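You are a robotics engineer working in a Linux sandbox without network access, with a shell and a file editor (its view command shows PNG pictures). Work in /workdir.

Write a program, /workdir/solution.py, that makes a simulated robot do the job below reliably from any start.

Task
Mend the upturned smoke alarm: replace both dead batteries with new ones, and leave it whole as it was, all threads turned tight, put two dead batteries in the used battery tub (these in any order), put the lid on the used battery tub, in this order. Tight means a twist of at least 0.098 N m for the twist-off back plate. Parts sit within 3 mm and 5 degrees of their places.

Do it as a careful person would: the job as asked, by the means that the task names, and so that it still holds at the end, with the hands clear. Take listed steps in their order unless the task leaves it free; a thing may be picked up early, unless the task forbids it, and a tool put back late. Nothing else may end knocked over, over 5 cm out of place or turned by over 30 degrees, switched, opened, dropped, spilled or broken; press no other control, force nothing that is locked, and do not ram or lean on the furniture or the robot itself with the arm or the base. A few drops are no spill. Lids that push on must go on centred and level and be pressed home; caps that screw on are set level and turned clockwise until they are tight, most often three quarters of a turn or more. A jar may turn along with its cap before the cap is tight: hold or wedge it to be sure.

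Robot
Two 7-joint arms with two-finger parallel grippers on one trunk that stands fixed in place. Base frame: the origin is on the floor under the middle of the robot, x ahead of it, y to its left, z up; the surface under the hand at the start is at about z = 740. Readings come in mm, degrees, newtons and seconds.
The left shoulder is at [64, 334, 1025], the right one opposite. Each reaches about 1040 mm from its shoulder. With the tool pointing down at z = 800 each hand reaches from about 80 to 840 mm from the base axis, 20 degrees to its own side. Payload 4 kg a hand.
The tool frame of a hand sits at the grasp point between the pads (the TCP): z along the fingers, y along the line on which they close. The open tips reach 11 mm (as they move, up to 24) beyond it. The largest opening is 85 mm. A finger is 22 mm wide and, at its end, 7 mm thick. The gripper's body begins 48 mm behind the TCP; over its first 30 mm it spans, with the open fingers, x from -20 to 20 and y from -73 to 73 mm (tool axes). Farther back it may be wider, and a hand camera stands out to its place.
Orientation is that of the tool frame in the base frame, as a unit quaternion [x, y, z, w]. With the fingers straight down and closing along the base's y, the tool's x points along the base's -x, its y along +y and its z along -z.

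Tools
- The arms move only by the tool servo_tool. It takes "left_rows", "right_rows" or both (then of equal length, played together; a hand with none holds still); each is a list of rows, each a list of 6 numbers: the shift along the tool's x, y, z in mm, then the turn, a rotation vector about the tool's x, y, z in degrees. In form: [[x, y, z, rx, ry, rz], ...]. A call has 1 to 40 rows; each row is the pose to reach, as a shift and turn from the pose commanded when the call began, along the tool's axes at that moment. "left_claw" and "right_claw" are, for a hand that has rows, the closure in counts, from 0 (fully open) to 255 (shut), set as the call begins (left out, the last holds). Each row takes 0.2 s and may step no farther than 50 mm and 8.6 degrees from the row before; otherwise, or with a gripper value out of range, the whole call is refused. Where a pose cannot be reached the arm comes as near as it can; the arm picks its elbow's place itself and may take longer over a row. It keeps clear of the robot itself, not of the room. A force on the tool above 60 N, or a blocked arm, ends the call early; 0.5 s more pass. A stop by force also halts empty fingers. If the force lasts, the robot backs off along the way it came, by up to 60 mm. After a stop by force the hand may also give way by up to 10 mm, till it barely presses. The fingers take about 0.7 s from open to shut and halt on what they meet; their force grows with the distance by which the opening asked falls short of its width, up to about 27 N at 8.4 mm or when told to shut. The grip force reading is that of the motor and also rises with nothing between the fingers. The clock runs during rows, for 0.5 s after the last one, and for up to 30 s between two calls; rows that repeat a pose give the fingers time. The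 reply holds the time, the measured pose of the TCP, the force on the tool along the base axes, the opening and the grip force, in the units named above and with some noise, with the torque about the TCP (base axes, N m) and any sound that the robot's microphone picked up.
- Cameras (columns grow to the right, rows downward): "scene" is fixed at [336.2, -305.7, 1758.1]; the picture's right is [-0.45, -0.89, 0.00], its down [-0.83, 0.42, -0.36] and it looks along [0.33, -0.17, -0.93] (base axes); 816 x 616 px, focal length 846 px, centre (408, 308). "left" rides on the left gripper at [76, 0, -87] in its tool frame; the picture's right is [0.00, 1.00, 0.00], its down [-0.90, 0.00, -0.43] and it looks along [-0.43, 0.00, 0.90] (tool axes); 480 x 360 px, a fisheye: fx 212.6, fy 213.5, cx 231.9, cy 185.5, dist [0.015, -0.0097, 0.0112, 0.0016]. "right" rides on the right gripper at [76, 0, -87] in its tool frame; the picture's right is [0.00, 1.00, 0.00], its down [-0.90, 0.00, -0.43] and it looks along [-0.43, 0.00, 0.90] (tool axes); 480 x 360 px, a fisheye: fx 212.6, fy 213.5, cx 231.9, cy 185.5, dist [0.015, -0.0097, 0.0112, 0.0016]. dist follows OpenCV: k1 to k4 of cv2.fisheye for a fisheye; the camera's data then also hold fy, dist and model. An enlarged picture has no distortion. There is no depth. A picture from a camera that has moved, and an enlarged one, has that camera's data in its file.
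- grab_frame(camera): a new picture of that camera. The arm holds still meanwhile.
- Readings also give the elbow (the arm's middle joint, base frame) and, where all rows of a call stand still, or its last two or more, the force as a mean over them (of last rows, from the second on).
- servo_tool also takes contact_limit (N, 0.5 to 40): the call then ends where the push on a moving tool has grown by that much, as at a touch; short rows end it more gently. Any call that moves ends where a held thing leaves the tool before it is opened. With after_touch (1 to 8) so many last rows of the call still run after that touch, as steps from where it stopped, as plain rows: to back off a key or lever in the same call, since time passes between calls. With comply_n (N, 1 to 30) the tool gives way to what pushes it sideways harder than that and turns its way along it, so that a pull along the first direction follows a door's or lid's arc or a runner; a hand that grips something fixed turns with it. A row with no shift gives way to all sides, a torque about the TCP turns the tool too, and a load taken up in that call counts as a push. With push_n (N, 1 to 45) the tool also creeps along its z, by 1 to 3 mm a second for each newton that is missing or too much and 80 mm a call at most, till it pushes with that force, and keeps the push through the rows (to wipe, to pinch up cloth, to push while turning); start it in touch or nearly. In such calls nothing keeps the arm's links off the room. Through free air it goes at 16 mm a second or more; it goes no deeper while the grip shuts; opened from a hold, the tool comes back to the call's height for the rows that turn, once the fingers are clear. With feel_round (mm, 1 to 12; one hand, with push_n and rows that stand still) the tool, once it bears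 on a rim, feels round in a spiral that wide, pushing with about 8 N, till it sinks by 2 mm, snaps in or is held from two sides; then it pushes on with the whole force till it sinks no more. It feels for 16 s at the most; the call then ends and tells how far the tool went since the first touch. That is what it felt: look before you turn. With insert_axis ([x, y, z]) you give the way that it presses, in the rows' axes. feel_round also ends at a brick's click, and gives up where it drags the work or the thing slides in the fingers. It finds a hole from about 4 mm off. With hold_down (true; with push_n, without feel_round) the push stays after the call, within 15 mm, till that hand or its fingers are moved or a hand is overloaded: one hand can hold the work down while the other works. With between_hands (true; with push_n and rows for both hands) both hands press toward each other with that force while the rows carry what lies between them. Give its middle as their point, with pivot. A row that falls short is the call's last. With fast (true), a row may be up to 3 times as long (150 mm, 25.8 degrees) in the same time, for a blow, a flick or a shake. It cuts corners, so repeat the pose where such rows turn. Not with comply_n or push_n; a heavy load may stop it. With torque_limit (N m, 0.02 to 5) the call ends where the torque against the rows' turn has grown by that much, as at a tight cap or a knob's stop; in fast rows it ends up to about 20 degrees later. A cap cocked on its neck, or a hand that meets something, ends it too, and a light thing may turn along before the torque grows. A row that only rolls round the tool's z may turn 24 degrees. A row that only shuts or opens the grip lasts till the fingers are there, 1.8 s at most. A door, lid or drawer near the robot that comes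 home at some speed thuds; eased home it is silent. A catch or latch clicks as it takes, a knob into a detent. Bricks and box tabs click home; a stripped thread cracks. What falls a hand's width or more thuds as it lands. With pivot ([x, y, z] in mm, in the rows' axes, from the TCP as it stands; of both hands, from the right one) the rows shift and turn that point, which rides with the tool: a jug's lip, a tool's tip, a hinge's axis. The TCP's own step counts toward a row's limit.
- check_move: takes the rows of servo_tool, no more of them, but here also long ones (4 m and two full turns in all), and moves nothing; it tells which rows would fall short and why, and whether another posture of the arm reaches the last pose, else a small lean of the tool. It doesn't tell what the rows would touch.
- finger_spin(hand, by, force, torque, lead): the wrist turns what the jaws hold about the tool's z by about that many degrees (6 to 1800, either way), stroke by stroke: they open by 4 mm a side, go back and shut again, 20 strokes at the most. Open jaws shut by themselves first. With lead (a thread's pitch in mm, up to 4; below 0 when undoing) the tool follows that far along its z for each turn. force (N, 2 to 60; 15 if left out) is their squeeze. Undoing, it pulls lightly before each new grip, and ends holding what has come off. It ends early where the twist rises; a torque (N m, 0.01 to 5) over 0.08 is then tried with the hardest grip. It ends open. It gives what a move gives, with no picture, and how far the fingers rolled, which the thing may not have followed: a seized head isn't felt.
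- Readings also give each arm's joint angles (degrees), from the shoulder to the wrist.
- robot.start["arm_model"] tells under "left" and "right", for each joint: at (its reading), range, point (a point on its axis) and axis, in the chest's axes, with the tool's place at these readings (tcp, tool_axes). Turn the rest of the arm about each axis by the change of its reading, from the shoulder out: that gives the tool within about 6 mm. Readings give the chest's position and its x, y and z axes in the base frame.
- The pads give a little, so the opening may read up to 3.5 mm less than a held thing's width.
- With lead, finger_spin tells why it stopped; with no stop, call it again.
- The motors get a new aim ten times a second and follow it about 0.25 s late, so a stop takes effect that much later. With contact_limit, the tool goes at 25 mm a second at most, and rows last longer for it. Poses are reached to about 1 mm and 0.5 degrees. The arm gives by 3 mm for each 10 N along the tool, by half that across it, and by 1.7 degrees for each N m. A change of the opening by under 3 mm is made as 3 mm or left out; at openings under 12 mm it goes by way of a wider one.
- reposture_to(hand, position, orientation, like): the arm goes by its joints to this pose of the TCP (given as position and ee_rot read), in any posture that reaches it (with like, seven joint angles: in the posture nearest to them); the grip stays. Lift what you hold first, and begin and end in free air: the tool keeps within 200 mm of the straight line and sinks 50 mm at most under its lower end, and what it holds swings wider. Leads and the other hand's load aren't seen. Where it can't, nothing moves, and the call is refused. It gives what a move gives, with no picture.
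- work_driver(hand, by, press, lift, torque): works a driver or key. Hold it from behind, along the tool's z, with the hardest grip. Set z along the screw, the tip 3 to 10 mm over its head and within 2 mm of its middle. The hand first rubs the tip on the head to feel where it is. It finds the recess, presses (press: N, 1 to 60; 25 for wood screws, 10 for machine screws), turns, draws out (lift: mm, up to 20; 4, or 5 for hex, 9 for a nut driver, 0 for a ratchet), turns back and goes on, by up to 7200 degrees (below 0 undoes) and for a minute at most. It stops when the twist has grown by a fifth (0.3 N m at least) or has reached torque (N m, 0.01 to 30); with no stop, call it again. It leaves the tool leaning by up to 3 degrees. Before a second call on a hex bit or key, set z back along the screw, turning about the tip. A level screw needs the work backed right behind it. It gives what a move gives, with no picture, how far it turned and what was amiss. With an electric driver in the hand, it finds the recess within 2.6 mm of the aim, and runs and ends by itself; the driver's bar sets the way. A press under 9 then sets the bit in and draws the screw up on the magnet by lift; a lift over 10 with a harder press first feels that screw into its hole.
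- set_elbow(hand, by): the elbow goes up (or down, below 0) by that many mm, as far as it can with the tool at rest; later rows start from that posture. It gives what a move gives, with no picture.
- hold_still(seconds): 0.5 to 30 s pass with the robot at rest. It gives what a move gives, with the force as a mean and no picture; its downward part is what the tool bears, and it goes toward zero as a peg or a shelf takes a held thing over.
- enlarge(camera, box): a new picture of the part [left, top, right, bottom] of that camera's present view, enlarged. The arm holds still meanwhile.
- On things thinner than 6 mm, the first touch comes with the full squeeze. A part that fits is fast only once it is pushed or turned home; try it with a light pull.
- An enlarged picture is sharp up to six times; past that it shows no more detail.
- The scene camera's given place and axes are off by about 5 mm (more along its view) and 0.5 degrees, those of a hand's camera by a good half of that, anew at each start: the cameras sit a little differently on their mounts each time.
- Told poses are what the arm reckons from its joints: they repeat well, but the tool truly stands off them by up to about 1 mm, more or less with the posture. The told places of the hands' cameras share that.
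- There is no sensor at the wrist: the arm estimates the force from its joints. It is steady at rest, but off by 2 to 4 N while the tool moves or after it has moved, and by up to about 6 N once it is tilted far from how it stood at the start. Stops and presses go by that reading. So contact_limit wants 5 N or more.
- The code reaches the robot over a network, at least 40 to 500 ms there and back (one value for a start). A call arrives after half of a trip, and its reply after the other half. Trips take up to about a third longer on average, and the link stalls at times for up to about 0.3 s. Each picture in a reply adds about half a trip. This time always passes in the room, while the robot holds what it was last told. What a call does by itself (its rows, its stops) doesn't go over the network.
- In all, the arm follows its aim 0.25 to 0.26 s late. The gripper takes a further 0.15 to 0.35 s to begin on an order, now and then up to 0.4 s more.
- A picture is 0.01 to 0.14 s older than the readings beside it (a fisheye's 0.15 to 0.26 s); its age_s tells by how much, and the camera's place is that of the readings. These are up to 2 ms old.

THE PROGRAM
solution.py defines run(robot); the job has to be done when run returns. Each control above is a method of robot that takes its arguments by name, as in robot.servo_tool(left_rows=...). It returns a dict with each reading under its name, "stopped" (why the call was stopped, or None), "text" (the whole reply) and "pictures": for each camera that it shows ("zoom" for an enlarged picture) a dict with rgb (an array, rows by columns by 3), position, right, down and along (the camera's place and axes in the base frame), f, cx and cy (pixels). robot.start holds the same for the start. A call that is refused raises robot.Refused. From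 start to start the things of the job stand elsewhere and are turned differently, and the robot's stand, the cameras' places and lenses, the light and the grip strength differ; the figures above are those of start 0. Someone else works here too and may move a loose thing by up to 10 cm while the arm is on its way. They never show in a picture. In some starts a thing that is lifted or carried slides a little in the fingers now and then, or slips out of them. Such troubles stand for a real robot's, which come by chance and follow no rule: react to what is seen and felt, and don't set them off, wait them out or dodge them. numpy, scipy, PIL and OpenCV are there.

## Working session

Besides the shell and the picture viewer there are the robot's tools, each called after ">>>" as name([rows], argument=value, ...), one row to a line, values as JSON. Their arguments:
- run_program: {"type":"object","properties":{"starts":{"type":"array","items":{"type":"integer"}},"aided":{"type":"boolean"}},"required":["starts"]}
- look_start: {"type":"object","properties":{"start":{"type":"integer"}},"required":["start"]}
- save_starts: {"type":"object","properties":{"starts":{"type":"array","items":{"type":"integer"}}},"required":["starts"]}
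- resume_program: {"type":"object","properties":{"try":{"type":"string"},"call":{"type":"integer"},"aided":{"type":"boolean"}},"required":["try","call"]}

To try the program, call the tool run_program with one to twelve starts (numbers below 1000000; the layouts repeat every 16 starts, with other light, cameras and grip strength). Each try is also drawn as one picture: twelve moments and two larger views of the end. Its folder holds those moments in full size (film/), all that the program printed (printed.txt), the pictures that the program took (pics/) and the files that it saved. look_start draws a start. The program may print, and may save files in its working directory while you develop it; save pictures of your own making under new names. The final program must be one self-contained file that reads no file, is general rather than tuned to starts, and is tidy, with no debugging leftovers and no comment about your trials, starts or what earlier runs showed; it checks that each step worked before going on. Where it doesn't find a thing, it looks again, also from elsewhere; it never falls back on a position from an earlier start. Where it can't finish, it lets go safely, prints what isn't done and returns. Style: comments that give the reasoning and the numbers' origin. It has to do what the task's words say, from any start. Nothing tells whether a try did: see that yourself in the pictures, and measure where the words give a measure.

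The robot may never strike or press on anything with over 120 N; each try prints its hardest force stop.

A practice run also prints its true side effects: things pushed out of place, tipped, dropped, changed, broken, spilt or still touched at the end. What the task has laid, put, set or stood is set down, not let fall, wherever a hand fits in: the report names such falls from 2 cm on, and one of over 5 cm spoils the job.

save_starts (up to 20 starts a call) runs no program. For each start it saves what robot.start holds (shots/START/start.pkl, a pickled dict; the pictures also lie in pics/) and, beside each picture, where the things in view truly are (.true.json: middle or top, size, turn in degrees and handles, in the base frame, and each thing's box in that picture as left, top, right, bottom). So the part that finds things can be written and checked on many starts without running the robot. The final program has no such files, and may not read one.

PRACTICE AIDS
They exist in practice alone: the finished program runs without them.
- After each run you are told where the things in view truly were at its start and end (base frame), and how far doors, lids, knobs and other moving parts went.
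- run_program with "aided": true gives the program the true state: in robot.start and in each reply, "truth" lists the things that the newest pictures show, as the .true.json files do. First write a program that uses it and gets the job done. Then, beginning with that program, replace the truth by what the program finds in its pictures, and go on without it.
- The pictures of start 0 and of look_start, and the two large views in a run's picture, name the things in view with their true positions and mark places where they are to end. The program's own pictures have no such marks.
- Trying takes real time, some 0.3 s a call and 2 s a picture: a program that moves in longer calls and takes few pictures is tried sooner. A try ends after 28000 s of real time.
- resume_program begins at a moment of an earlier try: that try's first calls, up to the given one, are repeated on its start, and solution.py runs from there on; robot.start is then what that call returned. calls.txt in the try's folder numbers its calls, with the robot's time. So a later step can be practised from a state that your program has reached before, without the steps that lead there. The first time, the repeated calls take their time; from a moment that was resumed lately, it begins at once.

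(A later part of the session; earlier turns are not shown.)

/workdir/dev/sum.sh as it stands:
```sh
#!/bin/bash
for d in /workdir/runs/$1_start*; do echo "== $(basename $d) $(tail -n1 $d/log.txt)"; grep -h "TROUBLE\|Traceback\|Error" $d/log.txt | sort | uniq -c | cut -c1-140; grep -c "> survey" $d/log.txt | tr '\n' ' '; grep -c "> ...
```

```bash
cd /workdir && cat src/d_job.py
```

```text
# ---------------------------------------------------------------------------- the job

# width: between the jaws. depth: how far the tips go below the thing's origin, leaving about
# 1.5 mm to what it lies on. wide: the opening to come down with.
Grip = namedtuple("Grip", "width depth wide")
GRIPS = {PLATE: Grip(54.0, 3.2, 63.0), LID: Grip(58.0, 9.0, 72.0),
         NEW_CELL: Grip(14.0, 5.0, 26.0), DEAD_CELL: Grip(14.0, 5.0, 26.0)}

PLATE_SEAT = 5.4  # the plate's top face over the deck's squares
ENTRY = 30.0  # the plate goes on and off this far to the left of locked: the slots' length
BAY_SIDES = (-14.6, 14.6)  # the cells' axes in the deck's frame; they lie 7.5 mm below the squares
TUB_FLOOR = -31.2  # from the rim
LID_HOME = 3.3  # the closed lid's top over the rim


class Job:
    def __init__(self, robot):
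        self.right, self.left = Arm(robot, "right"), Arm(robot, "left")
        self.eye = Eye(robot, self.right)
        self.load, self.held = None, None  # the shape last gripped, and its pose in the hand
        self.locked = None  # the plate's pose on the whole alarm
        self.deck = None
        self.left_out = False
        self.spot, self.bad_spots = None, []
        self.binned = 0
        self.filled = []  # the bays in which a new cell has snapped in
        self.tight = self.lid_snapped = False

    def steps(self):
        """Each step is a name, an attempt that starts from whatever state it finds, and a check."""
        return [
            ("find and measure the alarm", self.measure_up, lambda: self.locked is not None),
            ("take the back plate off", self.take_plate_off, self.plate_is_off),
            ("put the first dead battery in the tub", self.bin_dead_cell, lambda: self.count_binned() >= 1),
            ("put the second dead battery in the tub", self.bin_dead_cell, lambda: self.count_binned() >= 2),
            ("fit the first new battery", lambda: self.fill_bay(0), lambda: self.bay_is_filled(0)),
            ("fit the second new battery", lambda: self.fill_bay(1), lambda: self.bay_is_filled(1)),
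            ("set the back plate on", self.seat_plate, self.plate_is_seated),
            ("twist the back plate tight", self.lock_plate, self.plate_is_locked),
            ("put the lid on the tub", self.close_tub, self.tub_is_closed)]

    def insist(self, name, attempt, check):
        """Tries a step till its check passes. Gives whether it did."""
        for count in range(7):
            for action in (attempt, check):
                try:
                    if action is attempt:
                        if self.holding and count % 3 == 2:  # twice no luck with this grip: take a new one
                            self.lay_aside()
                        attempt()
                    elif not self.holding and check():
                        return True
                except (Trouble, self.right.robot.Refused) as trouble:
                    print(f"While trying to {name}: {trouble}")
                    self.withdraw()
        return False

    def withdraw(self):
        """Brings both hands clear, noting where a thing that is no longer held was lost."""
        if self.held is not None and not self.holding:
            self.eye.last[self.load], self.held = self.right.pose * self.held, None
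        for action in (self.eye.rise, self.let_alarm_go):
            try:
                action()
            except (Trouble, self.right.robot.Refused) as trouble:
                print(f"While drawing back: {trouble}")

    def finish(self):
        """Sets down whatever is still held, and leaves the hands well clear."""
        try:
            if self.holding:
                self.lay_aside()
            self.eye.travel(self.right.aim.at_height(self.eye.clear + 80))
        except (Trouble, self.right.robot.Refused) as trouble:
            print(f"While letting go: {trouble}")

    # ------------------------------------------------------------------------ handling

    @property
    def holding(self):
        return self.right.width > 0

    def grip(self, shape, pose, goal=None, wide=None, lean=(0, 0, 0)):
        """Comes down over a thing and shuts the jaws on it."""
        grip = GRIPS[shape]
        wide = wide or grip.wide
        if pose.tilt < 3:  # within the measurement's error of level
            pose = flat(pose.p, pose.yaw)
        spin, below = handy_turn(pose, goal or pose), tip(grip.width) - grip.depth
        hand = within_reach(pose.spun(spin).moved(twist=lean).raised(below), below)
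        self.eye.travel(hand.raised(18), wide)
        if self.right.feel(hand, 2.0) > 3.5:
            raise Trouble(f"the fingers don't get down beside the {shape.name}")
        try:
            self.right.shut(grip.width)
        except Trouble:
            self.right.release(wide)
            raise
        # The jaws centre the thing and square it; only its place in their plane and its pitch stay.
        held = self.right.pose.inverse() * pose
        self.load, self.held = shape, flat(held.p * [1, 0, 1], spin).moved(twist=held.lean * [0, 1, 0])

    def see_load(self):
        """Measures how the load sits in the fingers, as it may have slid. Gives the view."""
        hand = self.right.pose
        view = self.eye.look((hand * self.held).p, 70)
        pose, agreement = None, 0.35
        for x, z in ((0, 0), (0, -4), (-5, 0), (5, 0)):  # a slide must fit clearly better than none
            other, share = fit([view], self.load, hand * self.held.moved([x, 0, z]), [3, 0.2, 2, 0.2, 3, 0.2])
            if share > agreement + 0.1:
                pose, agreement = other, share
        if pose is None:
            raise Trouble(f"the {self.load.name} doesn't sit as it should in the fingers")
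        self.held = hand.inverse() * pose
        return view

    def hand_for(self, target):
        """The hand's pose that brings the load to target."""
        return within_reach(target * self.held.inverse(), -self.held.p[2])

    def either_way(self, target):
        """Of a target that may as well be half turned, the version that suits the wrist."""
        return target.spun(handy_turn(target * self.held.inverse()))

    def lower(self, target, enough):
        """Lowers the load till it bears; gives how far over target it stands."""
        self.right.feel(self.hand_for(target).raised(-8), 8 + enough)
        return self.over(target)

    def over(self, target):
        return (self.right.pose * self.held).p[2] - target.p[2]

    def press(self):
        """Presses the load down till it snaps home, with 25 N at most. Gives whether it did."""
        for _ in range(18):  # the arm gives about 1.5 mm for 2 N
            if "snap" in self.right.heard or self.right.read("ft_force")[2] > 25:
                break
            self.right.move(self.right.aim.raised(-1.5), 2.0)
        return "snap" in self.right.heard

    def put_down(self, opening=None):
        """Lets the load go where it stands, and rises."""
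        self.eye.last[self.load], self.held = self.right.pose * self.held, None
        self.right.release(opening or GRIPS[self.load].wide)
        self.right.go(self.right.aim.raised(20), step=10.0)
        self.eye.rise()

    def lay_aside(self):
        """Lays the load on a bare place of the table."""
        spot, self.spot = self.spot or self.eye.free_spot(self.locked, self.bad_spots), None
        target = self.either_way(spot.raised(self.load.rest))
        self.eye.travel(self.hand_for(target).raised(25))
        if self.lower(target, 4) > 7:
            self.bad_spots.append(spot)
            raise Trouble("something lies at the place chosen")
        self.put_down()

    # ------------------------------------------------------------------------ the left hand

    def park_left(self):
        """Out of the right arm's way and its camera's view, already turned toward the work."""
        self.left.go(flat([376, 100, 1040], 130), 0)

    def hold_alarm(self):
        """The alarm lies loose in its cradle and weighs less than a cell's clip holds.

        So the shut left fingers press on its rim, leaning 60 degrees to pass under the right hand.
        """
        toward = unit((LEFT_SHOULDER - self.deck.p) * [1, 1, 0])
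        rim = flat(self.deck.p + 50 * toward + 4.5 * UP, np.degrees(np.arctan2(toward[1], toward[0])))
        touch = (rim * Pose([0, 0, 0], turn([0, 60, 0]))).raised(tip(0))
        self.left_out = True
        self.left.go(touch.raised(50))
        self.left.go(touch.raised(10))
        if not 2 < self.left.feel(touch.raised(-10), 14) < 14:
            raise Trouble("the left fingers don't meet the alarm's rim")
        self.left.play([self.left.aim] * 5, push_n=20, hold_down=True)

    def let_alarm_go(self):
        if self.left_out:
            self.left.go(self.left.aim.raised(50), step=20.0)
            self.left_out = False
            self.park_left()

    # ------------------------------------------------------------------------ opening the alarm

    def measure_up(self):
        """Finds the alarm, feels the height of its plate, and calibrates the camera on it."""
        self.park_left()
        if not self.eye.overview:
            self.eye.survey(0)
        plate = self.eye.sight(PLATE)[1]
        height = DECK.rest + PLATE_SEAT
        # 18 mm from the middle the shut fingers miss both the middle hole and the ribs.
        hand = (plate.spun(handy_turn(plate)) * Pose([18, 0, 0])).at_height(self.eye.table + height + tip(0))
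        self.eye.travel(hand.raised(18), 0)
        if not 5 < self.right.feel(hand.raised(-15), 18) < 30:
            raise Trouble("the plate isn't felt where it is seen")
        top = self.right.pose.p[2] - tip(0)
        self.eye.table = top - height
        self.locked = self.eye.calibrate(plate.at_height(top))

    def on_seat(self, plate):
        """Whether the plate lies right down on the alarm, at whatever turn."""
        return apart(plate, self.locked) < 4 and abs(plate.p[2] - self.locked.p[2]) < 2 and plate.tilt < 3

    def plate_angle(self):
        """How far the held plate is turned to the left of locked."""
        return wrap((self.right.aim * self.held).yaw - self.locked.yaw)

    def take_plate_off(self):
        if not self.holding:
            self.spot = self.eye.free_spot(self.locked, self.bad_spots)
            plate = self.eye.locate(PLATE, GRIPS[PLATE].wide, goal=self.locked)
            self.grip(PLATE, plate, self.locked)
            if self.on_seat(plate):
                self.undo_plate()
        self.lay_aside()

    def undo_plate(self):
        """Turns the plate past the slots' end and lifts it a little, watching that the alarm stays."""
        try:
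            self.right.move(self.right.aim.spun(max(ENTRY + 5 - self.plate_angle(), 3)), 5.0)
            self.right.move(self.right.aim.raised(7), 2.0)
            deck = self.locked.raised(-PLATE_SEAT)
            view = self.eye.look(deck.p, 75)
            stays, follows = (fit([view], DECK.rim, deck.raised(z), [1.5, 1.5, 1, 0, 0, 0])[1] for z in (0, 6))
            if follows > stays:
                self.right.move(self.right.aim.raised(-7), 2.0)
                raise Trouble("the alarm comes up with its plate")
        except Trouble:
            if self.holding:
                self.put_down()
            raise

    def plate_is_off(self):
        """The deck's squares show, and the plate lies clear of the alarm."""
        if apart(self.eye.sight(PLATE)[1], self.locked) < 110:
            return False
        self.eye.last[DECK] = self.locked.raised(-PLATE_SEAT)
        self.see_deck()
        return True

    # ------------------------------------------------------------------------ the cells

    def see_deck(self):
        view, self.deck = self.eye.sight(DECK)
        return view

    def follow_deck(self, view):
        """The alarm has play in its cradle: corrects its pose from a close, partly hidden view."""
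        deck, agreement = fit([view], DECK, self.deck, [2, 2, 0, 0, 0, 2])
        if agreement < 0.3:
            raise Trouble("the alarm isn't where it was")
        self.deck = deck

    def bay(self, index):
        """The pose of a cell in that bay, its plus end to the red mark."""
        return self.deck * Pose([0, BAY_SIDES[index], -7.5])

    def bay_lean(self, index):
        """The hand leans 3 degrees toward the middle, so that its outer finger clears the rim."""
        return 3.0 * np.sign(BAY_SIDES[index]) * self.deck.R[:, 0]

    def bay_of(self, cell):
        """The bay that a cell lies in, or None."""
        for index in (0, 1):
            if apart(cell, self.bay(index)) < 5 and abs(wrap(cell.yaw - self.deck.yaw, 180)) < 8:
                return index
        return None

    def take_cell(self, shape, cell, goal=None):
        """Picks a cell up; if it lies in a bay, pulls it out while the left hand holds the alarm."""
        index = self.bay_of(cell)
        if index is None:
            self.grip(shape, cell, goal)
            return
        spin = 180 * round(wrap(cell.yaw - self.deck.yaw) / 180)
        # 17.5 mm open, the 7 mm fingers fit into the 15 mm between the cells.
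        self.eye.travel(self.deck.spun(spin + handy_turn(cell, goal or cell)).at_height(self.eye.clear), 17.5)
        self.hold_alarm()
        self.follow_deck(self.eye.look(self.deck.p, 65))
        self.grip(shape, self.bay(index).spun(spin), goal, 17.5, self.bay_lean(index))
        self.right.move(self.right.aim.moved(12 * UP), 1.5)
        if self.over(self.bay(index)) < 9:
            self.put_down(17.5)
            raise Trouble("the cell doesn't come out of its clip")
        self.eye.rise()
        self.let_alarm_go()

    def bin_dead_cell(self):
        if not self.holding:
            tub = self.eye.sight(TUB)[1]
            view = self.see_deck()
            full = [index for index in (0, 1) if view.shows(DEAD_CELL, self.bay(index))]
            if len(full) + self.binned >= 2:
                self.take_cell(DEAD_CELL, self.bay(full[0]))
            else:  # one was dropped on its way
                self.take_cell(DEAD_CELL, self.eye.locate(
                    DEAD_CELL, GRIPS[DEAD_CELL].wide, lambda cell: apart(cell, tub) > 30 and self.bay_of(cell) not in full))
        # The fingers pass the tub's rim only along its middle. Leaning 8 degrees about that line
        # brings the second cell 3.5 mm toward the emptier side, so that it rolls off the first.
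        view, tub = self.eye.sight(TUB)
        side = min((-1, 1), key=lambda side: self.brown_area(view, tub, side)) if self.binned else 0
        target = self.either_way((tub * Pose([0, 0, 0], turn([8 * side, 0, 0]))).raised(TUB_FLOOR + DEAD_CELL.rest))
        self.eye.travel(self.hand_for(target).raised(45))
        if not -3 < self.lower(target, 16) < 18:
            raise Trouble("the cell doesn't come to the tub's floor")
        self.put_down(16.0)
        self.binned += 1

    @staticmethod
    def brown_area(view, tub, side):
        """The square mm of dead cells' sleeves that show in one half of the tub."""
        half = tub * Pose([0, 11.5 * side, TUB_FLOOR + DEAD_CELL.rest])
        return view.share(DEAD_CELL.hues, half, (42, 11.5)) * 84 * 23

    def count_binned(self):
        """A sleeve shows about 650 square mm; but one cell may hide another that was let go there."""
        view, tub = self.eye.sight(TUB)
        seen = round(sum(self.brown_area(view, tub, side) for side in (-1, 1)) / 650)
        self.binned = max(seen, self.binned) if seen else 0
        return self.binned

    def fill_bay(self, index):
        if index in self.filled:
            return
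        if not self.holding:
            cell = self.eye.locate(NEW_CELL, GRIPS[NEW_CELL].wide,
                                   lambda cell: self.bay_of(cell) not in self.filled, self.bay(index))
            self.take_cell(NEW_CELL, cell, self.bay(index))
        self.eye.travel(self.hand_for(self.bay(index).moved(twist=self.bay_lean(index)).raised(20)))
        self.follow_deck(self.eye.look(self.deck.p, 70))
        self.right.heard = ""
        # The bay leaves 1.2 mm at each end, and the cell may have slid: if it catches, feel along.
        for shift in (0, -1.2, 1.2, -2.4, 2.4):
            target = (self.bay(index) * Pose([shift, 0, 0])).moved(twist=self.bay_lean(index))
            self.right.go(self.hand_for(target.raised(18)), step=10.0)
            if self.lower(target, 5) < 5 and self.press():
                self.put_down(17.0)
                self.filled.append(index)
                del self.eye.last[NEW_CELL]
                return
        self.lay_aside()
        raise Trouble("the cell doesn't snap into its bay")

    def bay_is_filled(self, index):
        """It has snapped in, and lies there with its plus end to the red mark."""
        if index not in self.filled:
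            return False
        view, bay = self.see_deck(), self.bay(index)
        if view.shows(NEW_CELL, bay) and NEW_CELL.front(view, bay) > NEW_CELL.front(view, bay.spun(180)):
            return True
        self.filled.remove(index)
        self.eye.last[NEW_CELL] = bay
        return False

    # ------------------------------------------------------------------------ closing up

    def seat(self):
        """The plate's locked pose on the alarm as that lies now, the same way round as before."""
        return self.deck.spun(180 * round(wrap(self.locked.yaw - self.deck.yaw) / 180)).raised(PLATE_SEAT)

    def seat_plate(self):
        if not self.holding:
            plate = self.eye.locate(PLATE, GRIPS[PLATE].wide, goal=self.seat().spun(ENTRY))
            self.grip(PLATE, plate, self.seat().spun(ENTRY))
        self.eye.travel(self.hand_for(self.seat().spun(ENTRY).raised(12)))
        # Plate and rim in one picture: the camera's remaining error drops out of their offset.
        self.deck = fit([self.see_load()], DECK.rim, self.deck, [1, 1, 0, 0, 0, 0])[0]
        target = self.seat().spun(ENTRY)
        self.right.go(self.hand_for(target.raised(7)))
        if self.lower(target, 2) > 2:  # it rests on the studs or the guides, which stand 4 mm high
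            self.right.play([self.right.aim] * 3, push_n=10, feel_round=3)
            self.see_load()
            if self.over(target) > 2:
                raise Trouble("the plate doesn't drop over the studs")
        self.put_down()

    def plate_is_seated(self):
        plate = self.eye.locate(PLATE, GRIPS[PLATE].wide)
        return self.on_seat(plate) and -5 < wrap(plate.yaw - self.locked.yaw) < ENTRY + 8

    def lock_plate(self):
        """Twists to 0.45 N m: the 0.098 asked, with room for twice the torque estimate's scatter."""
        self.tight = False
        if self.holding or not self.plate_is_seated():
            self.seat_plate()
        else:
            self.grip(PLATE, self.eye.last[PLATE], self.locked)
            try:
                twists = [self.right.read("ft_torque")[2]]
                while not self.tight and self.plate_angle() > -10:  # at the stop, 0.6 degrees add 0.3 N m
                    self.right.move(self.right.aim.spun(-np.clip(self.plate_angle() - 1, 0.6, 7)), 5.0)
                    twists.append(self.right.read("ft_torque")[2])
                    self.tight = twists[-1] - np.median(twists[:-1]) > 0.45
            finally:
                if self.holding:
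                    self.put_down()

    def plate_is_locked(self):
        return (self.tight and self.plate_is_seated()
                and abs(wrap(self.eye.last[PLATE].yaw - self.locked.yaw)) < 4.5)

    def close_tub(self):
        if not self.holding:
            self.grip(LID, self.eye.locate(LID, GRIPS[LID].wide))
        target = self.either_way(self.eye.sight(TUB)[1].raised(LID_HOME))
        self.eye.travel(self.hand_for(target.raised(20)))
        self.see_load()
        self.right.go(self.hand_for(target.raised(13)))
        self.right.heard = ""
        # On the rim instead of round it, the lid stands 8 mm high.
        if not -3 < self.lower(target, 3) < 4.5 or not self.press():
            raise Trouble("the lid doesn't snap on")
        self.lid_snapped = True
        self.put_down()

    def tub_is_closed(self):
        if not self.lid_snapped:
            return False
        lid = self.eye.locate(LID, GRIPS[LID].wide)
        return abs(lid.p[2] - self.eye.table - TUB.rest - LID_HOME) < 2.5 and lid.tilt < 3


def run(robot):
    job = Job(robot)
    steps = job.steps()
    while steps and job.insist(*steps[0]):
        steps.pop(0)
    job.finish()
    print("Not done: " + "; ".join(step[0] for step in steps) if steps else "The job is done.")
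```

>>> run_program(starts=[42,43,44,45,46,47,32,35], aided=true)

```text
start 42: the program ran to its end; ended at 536 s after 264 calls; force stops 0; side effects: none; picture: runs/025_start42/film.png
truly, at the start (base frame, mm): fresh battery middle [629.0, -619.0, 751.0], turned -70.0 degrees; fresh battery middle [674.0, -602.0, 751.0], turned 110.0 degrees; twist-off back plate middle [650.0, -470.0, 795.0], turned -90.0 degrees; dead battery middle [664.0, -471.0, 783.0], turned -90.0 degrees; used battery tub top [521.0, -656.0, 744.0], turned -81.0 degrees; used battery tub middle [521.0, -656.0, 758.0], turned -81.0 degrees; orange terminal plug middle [546.0, -91.0, 756.0], turned -90.0 degrees; white terminal plug middle [546.0, -39.0, 756.0], turned -90.0 degrees; yellow terminal plug middle [546.0, -143.0, 756.0], turned -90.0 degrees; blue terminal plug middle [546.0, 13.0, 756.0], turned -90.0 degrees; grey relay middle [604.0, -39.0, 758.0], turned -90.0 degrees; red fuse carrier middle [604.0, -91.0, 756.0], turned -90.0 degrees; grey relay middle [604.0, 13.0, 758.0], turned -90.0 degrees; red fuse carrier middle [604.0, -143.0, 756.0], turned -90.0 degrees; dark parts holder middle [645.0, -65.0, 748.0], turned -90.0 degrees; brass thumb nut middle [662.0, -91.0, 753.0], turned -90.0 degrees
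truly, at the end (base frame, mm): fresh battery middle [635.0, -470.0, 783.0], turned -91.0 degrees; fresh battery middle [664.0, -471.0, 783.0], turned -91.0 degrees; twist-off back plate middle [650.0, -470.0, 795.0], turned -92.0 degrees; used battery tub top [521.0, -657.0, 744.0], turned -81.0 degrees; used battery tub middle [521.0, -657.0, 758.0], turned -81.0 degrees; green tub lid middle [521.0, -657.0, 773.0], turned -81.0 degrees; small clear tray middle [652.0, -611.0, 746.0], turned -70.0 degrees; upturned smoke alarm middle [650.0, -470.0, 771.0], turned -92.0 degrees; blue terminal plug middle [546.0, 13.0, 756.0], turned -90.0 degrees; white terminal plug middle [546.0, -39.0, 756.0], turned -90.0 degrees; grey relay middle [604.0, 13.0, 758.0], turned -90.0 degrees; orange terminal plug middle [546.0, -91.0, 756.0], turned -90.0 degrees; grey relay middle [604.0, -39.0, 758.0], turned -90.0 degrees; battery leaflet middle [884.0, -497.0, 873.0], turned -84.0 degrees; yellow terminal plug middle [546.0, -143.0, 756.0], turned -90.0 degrees; red fuse carrier middle [604.0, -91.0, 756.0], turned -90.0 degrees
The job is done.

start 43: the program ran to its end; ended at 399 s after 258 calls; force stops 0; side effects: none; picture: runs/025_start43/film.png
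truly, at the start (base frame, mm): fresh battery middle [637.0, -639.0, 751.0], turned -61.0 degrees; fresh battery middle [679.0, -616.0, 751.0], turned 119.0 degrees; twist-off back plate middle [650.0, -420.0, 795.0], turned -90.0 degrees; used battery tub top [389.0, -260.0, 744.0], turned -139.0 degrees; used battery tub middle [389.0, -260.0, 758.0], turned -139.0 degrees; yellow terminal plug middle [546.0, -93.0, 756.0], turned -90.0 degrees; orange terminal plug middle [546.0, -41.0, 756.0], turned -90.0 degrees; white terminal plug middle [546.0, 11.0, 756.0], turned -90.0 degrees; red fuse carrier middle [604.0, -93.0, 756.0], turned -90.0 degrees; red fuse carrier middle [604.0, -41.0, 756.0], turned -90.0 degrees; blue terminal plug middle [546.0, 63.0, 756.0], turned -90.0 degrees; grey relay middle [604.0, 11.0, 758.0], turned -90.0 degrees; grey relay middle [604.0, 63.0, 758.0], turned -90.0 degrees; wing nut middle [662.0, -93.0, 755.0], turned -90.0 degrees; brass thumb nut middle [662.0, -41.0, 753.0], turned -90.0 degrees; dark parts holder middle [645.0, -15.0, 748.0], turned -90.0 degrees
truly, at the end (base frame, mm): fresh battery middle [636.0, -420.0, 783.0], turned -92.0 degrees; fresh battery middle [665.0, -421.0, 783.0], turned -92.0 degrees; twist-off back plate middle [650.0, -420.0, 795.0], turned -93.0 degrees; used battery tub top [389.0, -259.0, 744.0], turned -139.0 degrees; used battery tub middle [389.0, -259.0, 758.0], turned -139.0 degrees; green tub lid middle [389.0, -259.0, 773.0], turned 41.0 degrees; yellow terminal plug middle [546.0, -93.0, 756.0], turned -90.0 degrees; orange terminal plug middle [546.0, -41.0, 756.0], turned -90.0 degrees; red fuse carrier middle [604.0, -93.0, 756.0], turned -90.0 degrees; blue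 terminal plug middle [546.0, 63.0, 756.0], turned -90.0 degrees; white terminal plug middle [546.0, 11.0, 756.0], turned -90.0 degrees; upturned smoke alarm middle [650.0, -420.0, 771.0], turned -91.0 degrees; red fuse carrier middle [604.0, -41.0, 756.0], turned -90.0 degrees; grey relay middle [604.0, 63.0, 758.0], turned -90.0 degrees; wing nut middle [662.0, -93.0, 755.0], turned -90.0 degrees; grey relay middle [604.0, 11.0, 758.0], turned -90.0 degrees
The job is done.

start 44: the program ran to its end; ended at 396 s after 250 calls; force stops 0; side effects: none; picture: runs/025_start44/film.png
truly, at the start (base frame, mm): fresh battery middle [513.0, -544.0, 751.0], turned -95.0 degrees; fresh battery middle [561.0, -548.0, 751.0], turned 85.0 degrees; twist-off back plate middle [650.0, -420.0, 795.0], turned -90.0 degrees; dead battery middle [664.0, -421.0, 783.0], turned -90.0 degrees; used battery tub top [407.0, -392.0, 744.0], turned -16.0 degrees; used battery tub middle [407.0, -392.0, 758.0], turned -16.0 degrees; small clear tray middle [537.0, -546.0, 746.0], turned -95.0 degrees; white terminal plug middle [546.0, 11.0, 756.0], turned -90.0 degrees; orange terminal plug middle [546.0, -41.0, 756.0], turned -90.0 degrees; blue terminal plug middle [546.0, 63.0, 756.0], turned -90.0 degrees; yellow terminal plug middle [546.0, -93.0, 756.0], turned -90.0 degrees; upturned smoke alarm middle [650.0, -420.0, 771.0], turned -90.0 degrees; grey relay middle [604.0, 11.0, 758.0], turned -90.0 degrees; red fuse carrier middle [604.0, -41.0, 756.0], turned -90.0 degrees; grey relay middle [604.0, 63.0, 758.0], turned -90.0 degrees; red fuse carrier middle [604.0, -93.0, 756.0], turned -90.0 degrees
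truly, at the end (base frame, mm): fresh battery middle [664.0, -421.0, 783.0], turned -92.0 degrees; fresh battery middle [635.0, -420.0, 783.0], turned -91.0 degrees; twist-off back plate middle [650.0, -420.0, 795.0], turned -93.0 degrees; used battery tub top [408.0, -393.0, 744.0], turned -16.0 degrees; used battery tub middle [408.0, -393.0, 758.0], turned -16.0 degrees; green tub lid middle [408.0, -393.0, 773.0], turned -16.0 degrees; small clear tray middle [537.0, -546.0, 746.0], turned -95.0 degrees; upturned smoke alarm middle [650.0, -420.0, 771.0], turned -92.0 degrees; blue terminal plug middle [546.0, 63.0, 756.0], turned -90.0 degrees; white terminal plug middle [546.0, 11.0, 756.0], turned -90.0 degrees; orange terminal plug middle [546.0, -41.0, 756.0], turned -90.0 degrees; grey relay middle [604.0, 63.0, 758.0], turned -90.0 degrees; yellow terminal plug middle [546.0, -93.0, 756.0], turned -90.0 degrees; grey relay middle [604.0, 11.0, 758.0], turned -90.0 degrees; red fuse carrier middle [604.0, -41.0, 756.0], turned -90.0 degrees; red fuse carrier middle [604.0, -93.0, 756.0], turned -90.0 degrees
The job is done.

start 45: the program ran to its end; ended at 430 s after 265 calls; force stops 0; side effects: none; picture: runs/025_start45/film.png
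truly, at the start (base frame, mm): fresh battery middle [655.0, -555.0, 751.0], turned -90.0 degrees; fresh battery middle [703.0, -554.0, 751.0], turned 90.0 degrees; twist-off back plate middle [650.0, -420.0, 795.0], turned -90.0 degrees; dead battery middle [665.0, -421.0, 783.0], turned -90.0 degrees; used battery tub top [573.0, -236.0, 744.0], turned 62.0 degrees; used battery tub middle [573.0, -236.0, 758.0], turned 62.0 degrees; orange terminal plug middle [546.0, -41.0, 756.0], turned -90.0 degrees; white terminal plug middle [546.0, 11.0, 756.0], turned -90.0 degrees; yellow terminal plug middle [546.0, -93.0, 756.0], turned -90.0 degrees; blue terminal plug middle [546.0, 63.0, 756.0], turned -90.0 degrees; red fuse carrier middle [604.0, -41.0, 756.0], turned -90.0 degrees; grey relay middle [604.0, 11.0, 758.0], turned -90.0 degrees; red fuse carrier middle [604.0, -93.0, 756.0], turned -90.0 degrees; grey relay middle [604.0, 63.0, 758.0], turned -90.0 degrees; dark parts holder middle [645.0, -15.0, 748.0], turned -90.0 degrees; brass thumb nut middle [662.0, -41.0, 753.0], turned -90.0 degrees
truly, at the end (base frame, mm): fresh battery middle [636.0, -420.0, 783.0], turned -91.0 degrees; fresh battery middle [665.0, -421.0, 783.0], turned -91.0 degrees; twist-off back plate middle [650.0, -420.0, 795.0], turned -94.0 degrees; used battery tub top [573.0, -236.0, 744.0], turned 62.0 degrees; used battery tub middle [573.0, -236.0, 758.0], turned 62.0 degrees; green tub lid middle [573.0, -236.0, 773.0], turned -118.0 degrees; yellow terminal plug middle [546.0, -93.0, 756.0], turned -90.0 degrees; red fuse carrier middle [604.0, -93.0, 756.0], turned -90.0 degrees; wing nut middle [662.0, -93.0, 755.0], turned -90.0 degrees; upturned smoke alarm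 middle [650.0, -420.0, 771.0], turned -91.0 degrees; orange terminal plug middle [546.0, -41.0, 756.0], turned -90.0 degrees; red fuse carrier middle [604.0, -41.0, 756.0], turned -90.0 degrees; brass thumb nut middle [662.0, -41.0, 753.0], turned -90.0 degrees; display unit middle [733.0, -67.0, 757.0], turned -90.0 degrees; dark parts holder middle [645.0, -15.0, 748.0], turned -90.0 degrees; grey relay middle [604.0, 11.0, 758.0], turned -90.0 degrees
The job is done.

start 46: the program ran to its end; ended at 441 s after 259 calls; force stops 0; side effects: none; picture: runs/025_start46/film.png
truly, at the start (base frame, mm): fresh battery middle [550.0, -503.0, 751.0], turned -114.0 degrees; fresh battery middle [593.0, -523.0, 751.0], turned 66.0 degrees; twist-off back plate middle [700.0, -420.0, 795.0], turned -90.0 degrees; dead battery middle [715.0, -421.0, 783.0], turned -90.0 degrees; used battery tub top [540.0, -256.0, 744.0], turned 78.0 degrees; used battery tub middle [540.0, -256.0, 758.0], turned 78.0 degrees; orange terminal plug middle [596.0, -41.0, 756.0], turned -90.0 degrees; white terminal plug middle [596.0, 11.0, 756.0], turned -90.0 degrees; yellow terminal plug middle [596.0, -93.0, 756.0], turned -90.0 degrees; blue terminal plug middle [596.0, 63.0, 756.0], turned -90.0 degrees; grey relay middle [654.0, 11.0, 758.0], turned -90.0 degrees; red fuse carrier middle [654.0, -41.0, 756.0], turned -90.0 degrees; red fuse carrier middle [654.0, -93.0, 756.0], turned -90.0 degrees; grey relay middle [654.0, 63.0, 758.0], turned -90.0 degrees; brass thumb nut middle [712.0, -41.0, 753.0], turned -90.0 degrees; brass thumb nut middle [712.0, 11.0, 753.0], turned -90.0 degrees
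truly, at the end (base frame, mm): fresh battery middle [686.0, -420.0, 783.0], turned -92.0 degrees; fresh battery middle [715.0, -421.0, 783.0], turned -91.0 degrees; twist-off back plate middle [700.0, -420.0, 795.0], turned -93.0 degrees; used battery tub top [541.0, -255.0, 744.0], turned 78.0 degrees; used battery tub middle [541.0, -255.0, 758.0], turned 78.0 degrees; green tub lid middle [541.0, -255.0, 773.0], turned -102.0 degrees; yellow terminal plug middle [596.0, -93.0, 756.0], turned -90.0 degrees; red fuse carrier middle [654.0, -93.0, 756.0], turned -90.0 degrees; upturned smoke alarm middle [700.0, -420.0, 771.0], turned -92.0 degrees; orange terminal plug middle [596.0, -41.0, 756.0], turned -90.0 degrees; wing nut middle [712.0, -93.0, 755.0], turned -90.0 degrees; red fuse carrier middle [654.0, -41.0, 756.0], turned -90.0 degrees; small clear tray middle [572.0, -513.0, 746.0], turned -114.0 degrees; white terminal plug middle [596.0, 11.0, 756.0], turned -90.0 degrees; brass thumb nut middle [712.0, -41.0, 753.0], turned -90.0 degrees; grey relay middle [654.0, 11.0, 758.0], turned -90.0 degrees
The job is done.

start 47: the program ran to its end; ended at 438 s after 263 calls; force stops 0; side effects: none; picture: runs/025_start47/film.png
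truly, at the start (base frame, mm): fresh battery middle [558.0, -598.0, 751.0], turned -53.0 degrees; fresh battery middle [596.0, -570.0, 751.0], turned 127.0 degrees; twist-off back plate middle [650.0, -420.0, 795.0], turned -90.0 degrees; used battery tub top [500.0, -338.0, 744.0], turned 48.0 degrees; used battery tub middle [500.0, -338.0, 758.0], turned 48.0 degrees; small clear tray middle [577.0, -584.0, 746.0], turned -53.0 degrees; upturned smoke alarm middle [650.0, -420.0, 771.0], turned -90.0 degrees; orange terminal plug middle [546.0, -41.0, 756.0], turned -90.0 degrees; yellow terminal plug middle [546.0, -93.0, 756.0], turned -90.0 degrees; white terminal plug middle [546.0, 11.0, 756.0], turned -90.0 degrees; blue terminal plug middle [546.0, 63.0, 756.0], turned -90.0 degrees; red fuse carrier middle [604.0, -41.0, 756.0], turned -90.0 degrees; grey relay middle [604.0, 11.0, 758.0], turned -90.0 degrees; red fuse carrier middle [604.0, -93.0, 756.0], turned -90.0 degrees; grey relay middle [604.0, 63.0, 758.0], turned -90.0 degrees; dark parts holder middle [645.0, -15.0, 748.0], turned -90.0 degrees
truly, at the end (base frame, mm): fresh battery middle [636.0, -420.0, 783.0], turned -91.0 degrees; fresh battery middle [665.0, -421.0, 783.0], turned -92.0 degrees; twist-off back plate middle [650.0, -420.0, 795.0], turned -93.0 degrees; dead battery middle [493.0, -329.0, 751.0], turned 48.0 degrees; used battery tub top [502.0, -340.0, 744.0], turned 48.0 degrees; used battery tub middle [502.0, -340.0, 758.0], turned 48.0 degrees; green tub lid middle [502.0, -340.0, 773.0], turned 48.0 degrees; upturned smoke alarm middle [650.0, -420.0, 771.0], turned -92.0 degrees; yellow terminal plug middle [546.0, -93.0, 756.0], turned -90.0 degrees; small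 clear tray middle [578.0, -583.0, 746.0], turned -54.0 degrees; red fuse carrier middle [604.0, -93.0, 756.0], turned -90.0 degrees; blue terminal plug middle [546.0, 63.0, 756.0], turned -90.0 degrees; wing nut middle [662.0, -93.0, 755.0], turned -90.0 degrees; white terminal plug middle [546.0, 11.0, 756.0], turned -90.0 degrees; orange terminal plug middle [546.0, -41.0, 756.0], turned -90.0 degrees; red fuse carrier middle [604.0, -41.0, 756.0], turned -90.0 degrees
The job is done.

start 32: the program ran to its end; ended at 478 s after 260 calls; force stops 0; side effects: none; picture: runs/025_start32/film.png
truly, at the start (base frame, mm): fresh battery middle [664.0, -639.0, 751.0], turned -53.0 degrees; fresh battery middle [702.0, -610.0, 751.0], turned 127.0 degrees; twist-off back plate middle [700.0, -420.0, 795.0], turned -90.0 degrees; dead battery middle [714.0, -421.0, 783.0], turned -90.0 degrees; used battery tub top [693.0, -233.0, 744.0], turned 92.0 degrees; used battery tub middle [693.0, -233.0, 758.0], turned 92.0 degrees; orange terminal plug middle [596.0, -41.0, 756.0], turned -90.0 degrees; yellow terminal plug middle [596.0, -93.0, 756.0], turned -90.0 degrees; white terminal plug middle [596.0, 11.0, 756.0], turned -90.0 degrees; blue terminal plug middle [596.0, 63.0, 756.0], turned -90.0 degrees; red fuse carrier middle [654.0, -41.0, 756.0], turned -90.0 degrees; grey relay middle [654.0, 11.0, 758.0], turned -90.0 degrees; red fuse carrier middle [654.0, -93.0, 756.0], turned -90.0 degrees; grey relay middle [654.0, 63.0, 758.0], turned -90.0 degrees; dark parts holder middle [695.0, -15.0, 748.0], turned -90.0 degrees; brass thumb nut middle [712.0, -41.0, 753.0], turned -90.0 degrees
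truly, at the end (base frame, mm): fresh battery middle [685.0, -420.0, 783.0], turned -91.0 degrees; fresh battery middle [714.0, -421.0, 783.0], turned -92.0 degrees; twist-off back plate middle [700.0, -420.0, 795.0], turned -92.0 degrees; used battery tub top [693.0, -233.0, 744.0], turned 92.0 degrees; used battery tub middle [693.0, -233.0, 758.0], turned 92.0 degrees; green tub lid middle [693.0, -233.0, 773.0], turned -88.0 degrees; wing nut middle [712.0, -93.0, 755.0], turned -90.0 degrees; red fuse carrier middle [654.0, -93.0, 756.0], turned -90.0 degrees; upturned smoke alarm middle [700.0, -420.0, 771.0], turned -92.0 degrees; yellow terminal plug middle [596.0, -93.0, 756.0], turned -90.0 degrees; display unit middle [783.0, -67.0, 757.0], turned -90.0 degrees; brass thumb nut middle [712.0, -41.0, 753.0], turned -90.0 degrees; red fuse carrier middle [654.0, -41.0, 756.0], turned -90.0 degrees; orange terminal plug middle [596.0, -41.0, 756.0], turned -90.0 degrees; dark parts holder middle [695.0, -15.0, 748.0], turned -90.0 degrees; grey relay middle [654.0, 11.0, 758.0], turned -90.0 degrees
The job is done.

start 35: the program ran to its end; ended at 398 s after 257 calls; force stops 0; side effects: none; picture: runs/025_start35/film.png
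truly, at the start (base frame, mm): fresh battery middle [628.0, -616.0, 751.0], turned -76.0 degrees; fresh battery middle [674.0, -604.0, 751.0], turned 104.0 degrees; twist-off back plate middle [650.0, -420.0, 795.0], turned -90.0 degrees; dead battery middle [636.0, -421.0, 783.0], turned -90.0 degrees; dead battery middle [665.0, -421.0, 783.0], turned -90.0 degrees; used battery tub top [518.0, -431.0, 744.0], turned -148.0 degrees; used battery tub middle [518.0, -431.0, 758.0], turned -148.0 degrees; white terminal plug middle [546.0, 11.0, 756.0], turned -90.0 degrees; orange terminal plug middle [546.0, -41.0, 756.0], turned -90.0 degrees; blue terminal plug middle [546.0, 63.0, 756.0], turned -90.0 degrees; yellow terminal plug middle [546.0, -93.0, 756.0], turned -90.0 degrees; small clear tray middle [651.0, -610.0, 746.0], turned -76.0 degrees; upturned smoke alarm middle [650.0, -420.0, 771.0], turned -90.0 degrees; grey relay middle [604.0, 11.0, 758.0], turned -90.0 degrees; red fuse carrier middle [604.0, -41.0, 756.0], turned -90.0 degrees; grey relay middle [604.0, 63.0, 758.0], turned -90.0 degrees
truly, at the end (base frame, mm): fresh battery middle [636.0, -420.0, 783.0], turned -91.0 degrees; fresh battery middle [665.0, -421.0, 783.0], turned -90.0 degrees; twist-off back plate middle [650.0, -420.0, 795.0], turned -93.0 degrees; used battery tub top [518.0, -431.0, 744.0], turned -148.0 degrees; used battery tub middle [518.0, -431.0, 758.0], turned -148.0 degrees; green tub lid middle [518.0, -431.0, 773.0], turned 32.0 degrees; upturned smoke alarm middle [650.0, -420.0, 771.0], turned -92.0 degrees; small clear tray middle [651.0, -610.0, 746.0], turned -76.0 degrees; blue terminal plug middle [546.0, 63.0, 756.0], turned -90.0 degrees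; white terminal plug middle [546.0, 11.0, 756.0], turned -90.0 degrees; orange terminal plug middle [546.0, -41.0, 756.0], turned -90.0 degrees; grey relay middle [604.0, 63.0, 758.0], turned -90.0 degrees; grey relay middle [604.0, 11.0, 758.0], turned -90.0 degrees; battery leaflet middle [881.0, -382.0, 873.0], turned -93.0 degrees; yellow terminal plug middle [546.0, -93.0, 756.0], turned -90.0 degrees; red fuse carrier middle [604.0, -93.0, 756.0], turned -90.0 degrees
The job is done.
```

```bash
cd /workdir && bash dev/sum.sh 025; ls runs/025_start42; cat runs/025_start42/printed.txt | tail -20; cat dev/wrap.py
```

```text
== 025_start32 END calls 260 views 56 real 319
1 23 0.29 0.10 12.42 -0.35 0.33 0.14 1.56    table 739.86 
== 025_start35 END calls 257 views 55 real 301
1 23 0.21 0.37 13.83 -0.28 -0.01 0.43 1.23    table 739.26 
== 025_start42 END calls 264 views 55 real 356
1 23 0.41 0.46 13.56 -0.34 -0.37 0.29 1.14    table 739.96 
== 025_start43 END calls 258 views 55 real 292
1 23 0.60 0.08 13.92 0.23 -0.18 0.16 1.22    table 739.66 
== 025_start44 END calls 250 views 55 real 288
1 23 0.20 -0.11 13.52 0.55 0.40 0.52 1.15    table 739.86 
== 025_start45 END calls 265 views 55 real 311
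1 23 0.25 0.26 13.75 -0.29 -0.57 -0.22 1.32    table 739.46 
== 025_start46 END calls 259 views 55 real 318
1 23 4.50 0.07 13.85 0.57 -0.52 0.43 1.29    table 739.36 
== 025_start47 END calls 263 views 55 real 302
1 23 -0.00 0.19 13.80 -0.21 -0.21 -0.62 1.92    table 739.66 
calls.txt
film
film.png
log.txt
pics
printed.txt
solution.py
views.pkl
The job is done.


# ======================================================================== DEV ONLY
import pickle as _pk, time as _tm, traceback as _tb
np.set_printoptions(suppress=True, precision=1, linewidth=220)
_L = open('log.txt', 'w'); _S = dict(truth=[], n=0, views=[], t0=_tm.time())
def _log(*a): print(*a, file=_L, flush=True)
def _P(p): return '%s y%.1f l%s' % (p.p, p.yaw, p.lean[:2]) if isinstance(p, Pose) else ('%.2f' % p if isinstance(p, float) else ('' if isinstance(p, View) else (p.name if isinstance(p, Shape) else ('(' + ' '.join(_P(x) for x in p) + ')' if isinstance(p, tuple) else ('' if callable(p) else str(p))))))
_N = {'back plate': 'twist-off', 'open alarm': 'upturned', 'rim': 'upturned', 'tub': 'used battery tub', 'lid': 'green tub lid', 'new battery': 'fresh', 'dead battery': 'dead batt'}
def _T(shape, pose):
    c = [t for t in _S['truth'] or [] if _N[shape.name] in t['name'] and 'centre' in t]
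    if not c: return ''
    t = min(c, key=lambda t: np.linalg.norm(pose.p - t['centre']))
    return ' TRUE d=%s dy=%.1f tilt %s' % (pose.p - t['centre'], wrap(pose.yaw - t['yaw']), t['tilt'])
class _R:
    def __init__(s, r): s.r = r; s.start = r.start; s.Refused = r.Refused
    def __getattr__(s, n):
        def f(**k):
            r = getattr(s.r, n)(**k); _S['n'] += 1
            if n == "grab_frame": pass
            elif n == "enlarge": _S['truth'] = r.get('truth'); _S['pic'] = r['pictures']['zoom']
            else:
                h = 'left' if 'left_rows' in k else 'right'
                o = {a: b for a, b in k.items() if 'rows' not in a}
                _log('      #%d t%.0f %s' % (_S['n'], r['clock'], h[0]), np.array(r[h + '_position']), 'y%.1f' % Pose([0, 0, 0], Rotation.from_quat(r[h + '_ee_rot']).as_matrix() @ FLIP).yaw, 'F', np.array(r[h + '_ft_force']), 'Tz', r[h + '_ft_torque'][2], 'op', r[h + '_opening'], o or '', (r['stopped'] or '')[17:70], ' '.join(l for l in r['text'].splitlines() if 'heard' in l))
            return r
        return f
def _wrap(owner, name):
    g = getattr(owner, name)
    def f(self, *a, **k):
        _log('>', name, *[_P(x) for x in a])
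        try: r = g(self, *a, **k)
        except Trouble as e: _log('< ', name, 'TROUBLE', e); raise
        if r is not None: _log('< ', name, _P(r))
        if name in ('see_load', 'grip'): _log('   held', _P(self.held), _T(self.load, self.right.pose * self.held))
        if name == 'measure_up': _log('   table', round(self.eye.table, 2), 'mount', np.round(self.eye.mount, 2).tolist())
        return r
    setattr(owner, name, f)
for _n in 'measure_up take_plate_off undo_plate plate_is_off bin_dead_cell count_binned fill_bay bay_is_filled seat_plate plate_is_seated lock_plate plate_is_locked close_tub tub_is_closed grip see_load lower press put_down lay_aside hold_alarm take_cell withdraw'.split(): _wrap(Job, _n)
for _n in 'survey inspect locate free_spot'.split(): _wrap(Eye, _n)
_wrap(Arm, 'feel')
_fit = fit
def fit(views, shape, pose, *a, **k):
    r = _fit(views, shape, pose, *a, **k); _log('    fit', shape.name, len(views), _P(r[0]), 'q%.2f' % r[1], _T(shape, r[0])); return r
_look = Eye.look
def _lk(self, *a):
    v = _look(self, *a); p = _S['pic']; i = len(_S['views'])
    _S['views'].append(dict(p, rgb=cv2.imencode('.jpg', np.ascontiguousarray(p['rgb'][:, :, ::-1]), [1, 97, cv2.IMWRITE_JPEG_SAMPLING_FACTOR, cv2.IMWRITE_JPEG_SAMPLING_FACTOR_444])[1], tcp=v.hand.p, R=v.hand.R, mount=v.mount, cast=v.cast, truth=_S['truth']))
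    _log('      #%d view %d' % (_S['n'], i)); return v
Eye.look = _lk
_share = View.share
def _sh(self, hues, pose, half):
    r = _share(self, hues, pose, half)
    if half == (42, 11.5): _log('    area', round(r * 84 * 23))
    return r
View.share = _sh
_run = run
def run(robot):
    try: _run(_R(robot))
    except Exception: _log(_tb.format_exc()); print(_tb.format_exc()[-600:])
    finally:
        _pk.dump(_S['views'], open('views.pkl', 'wb')); _log('END calls', _S['n'], 'views', len(_S['views']), 'real', round(_tm.time() - _S['t0']))
```

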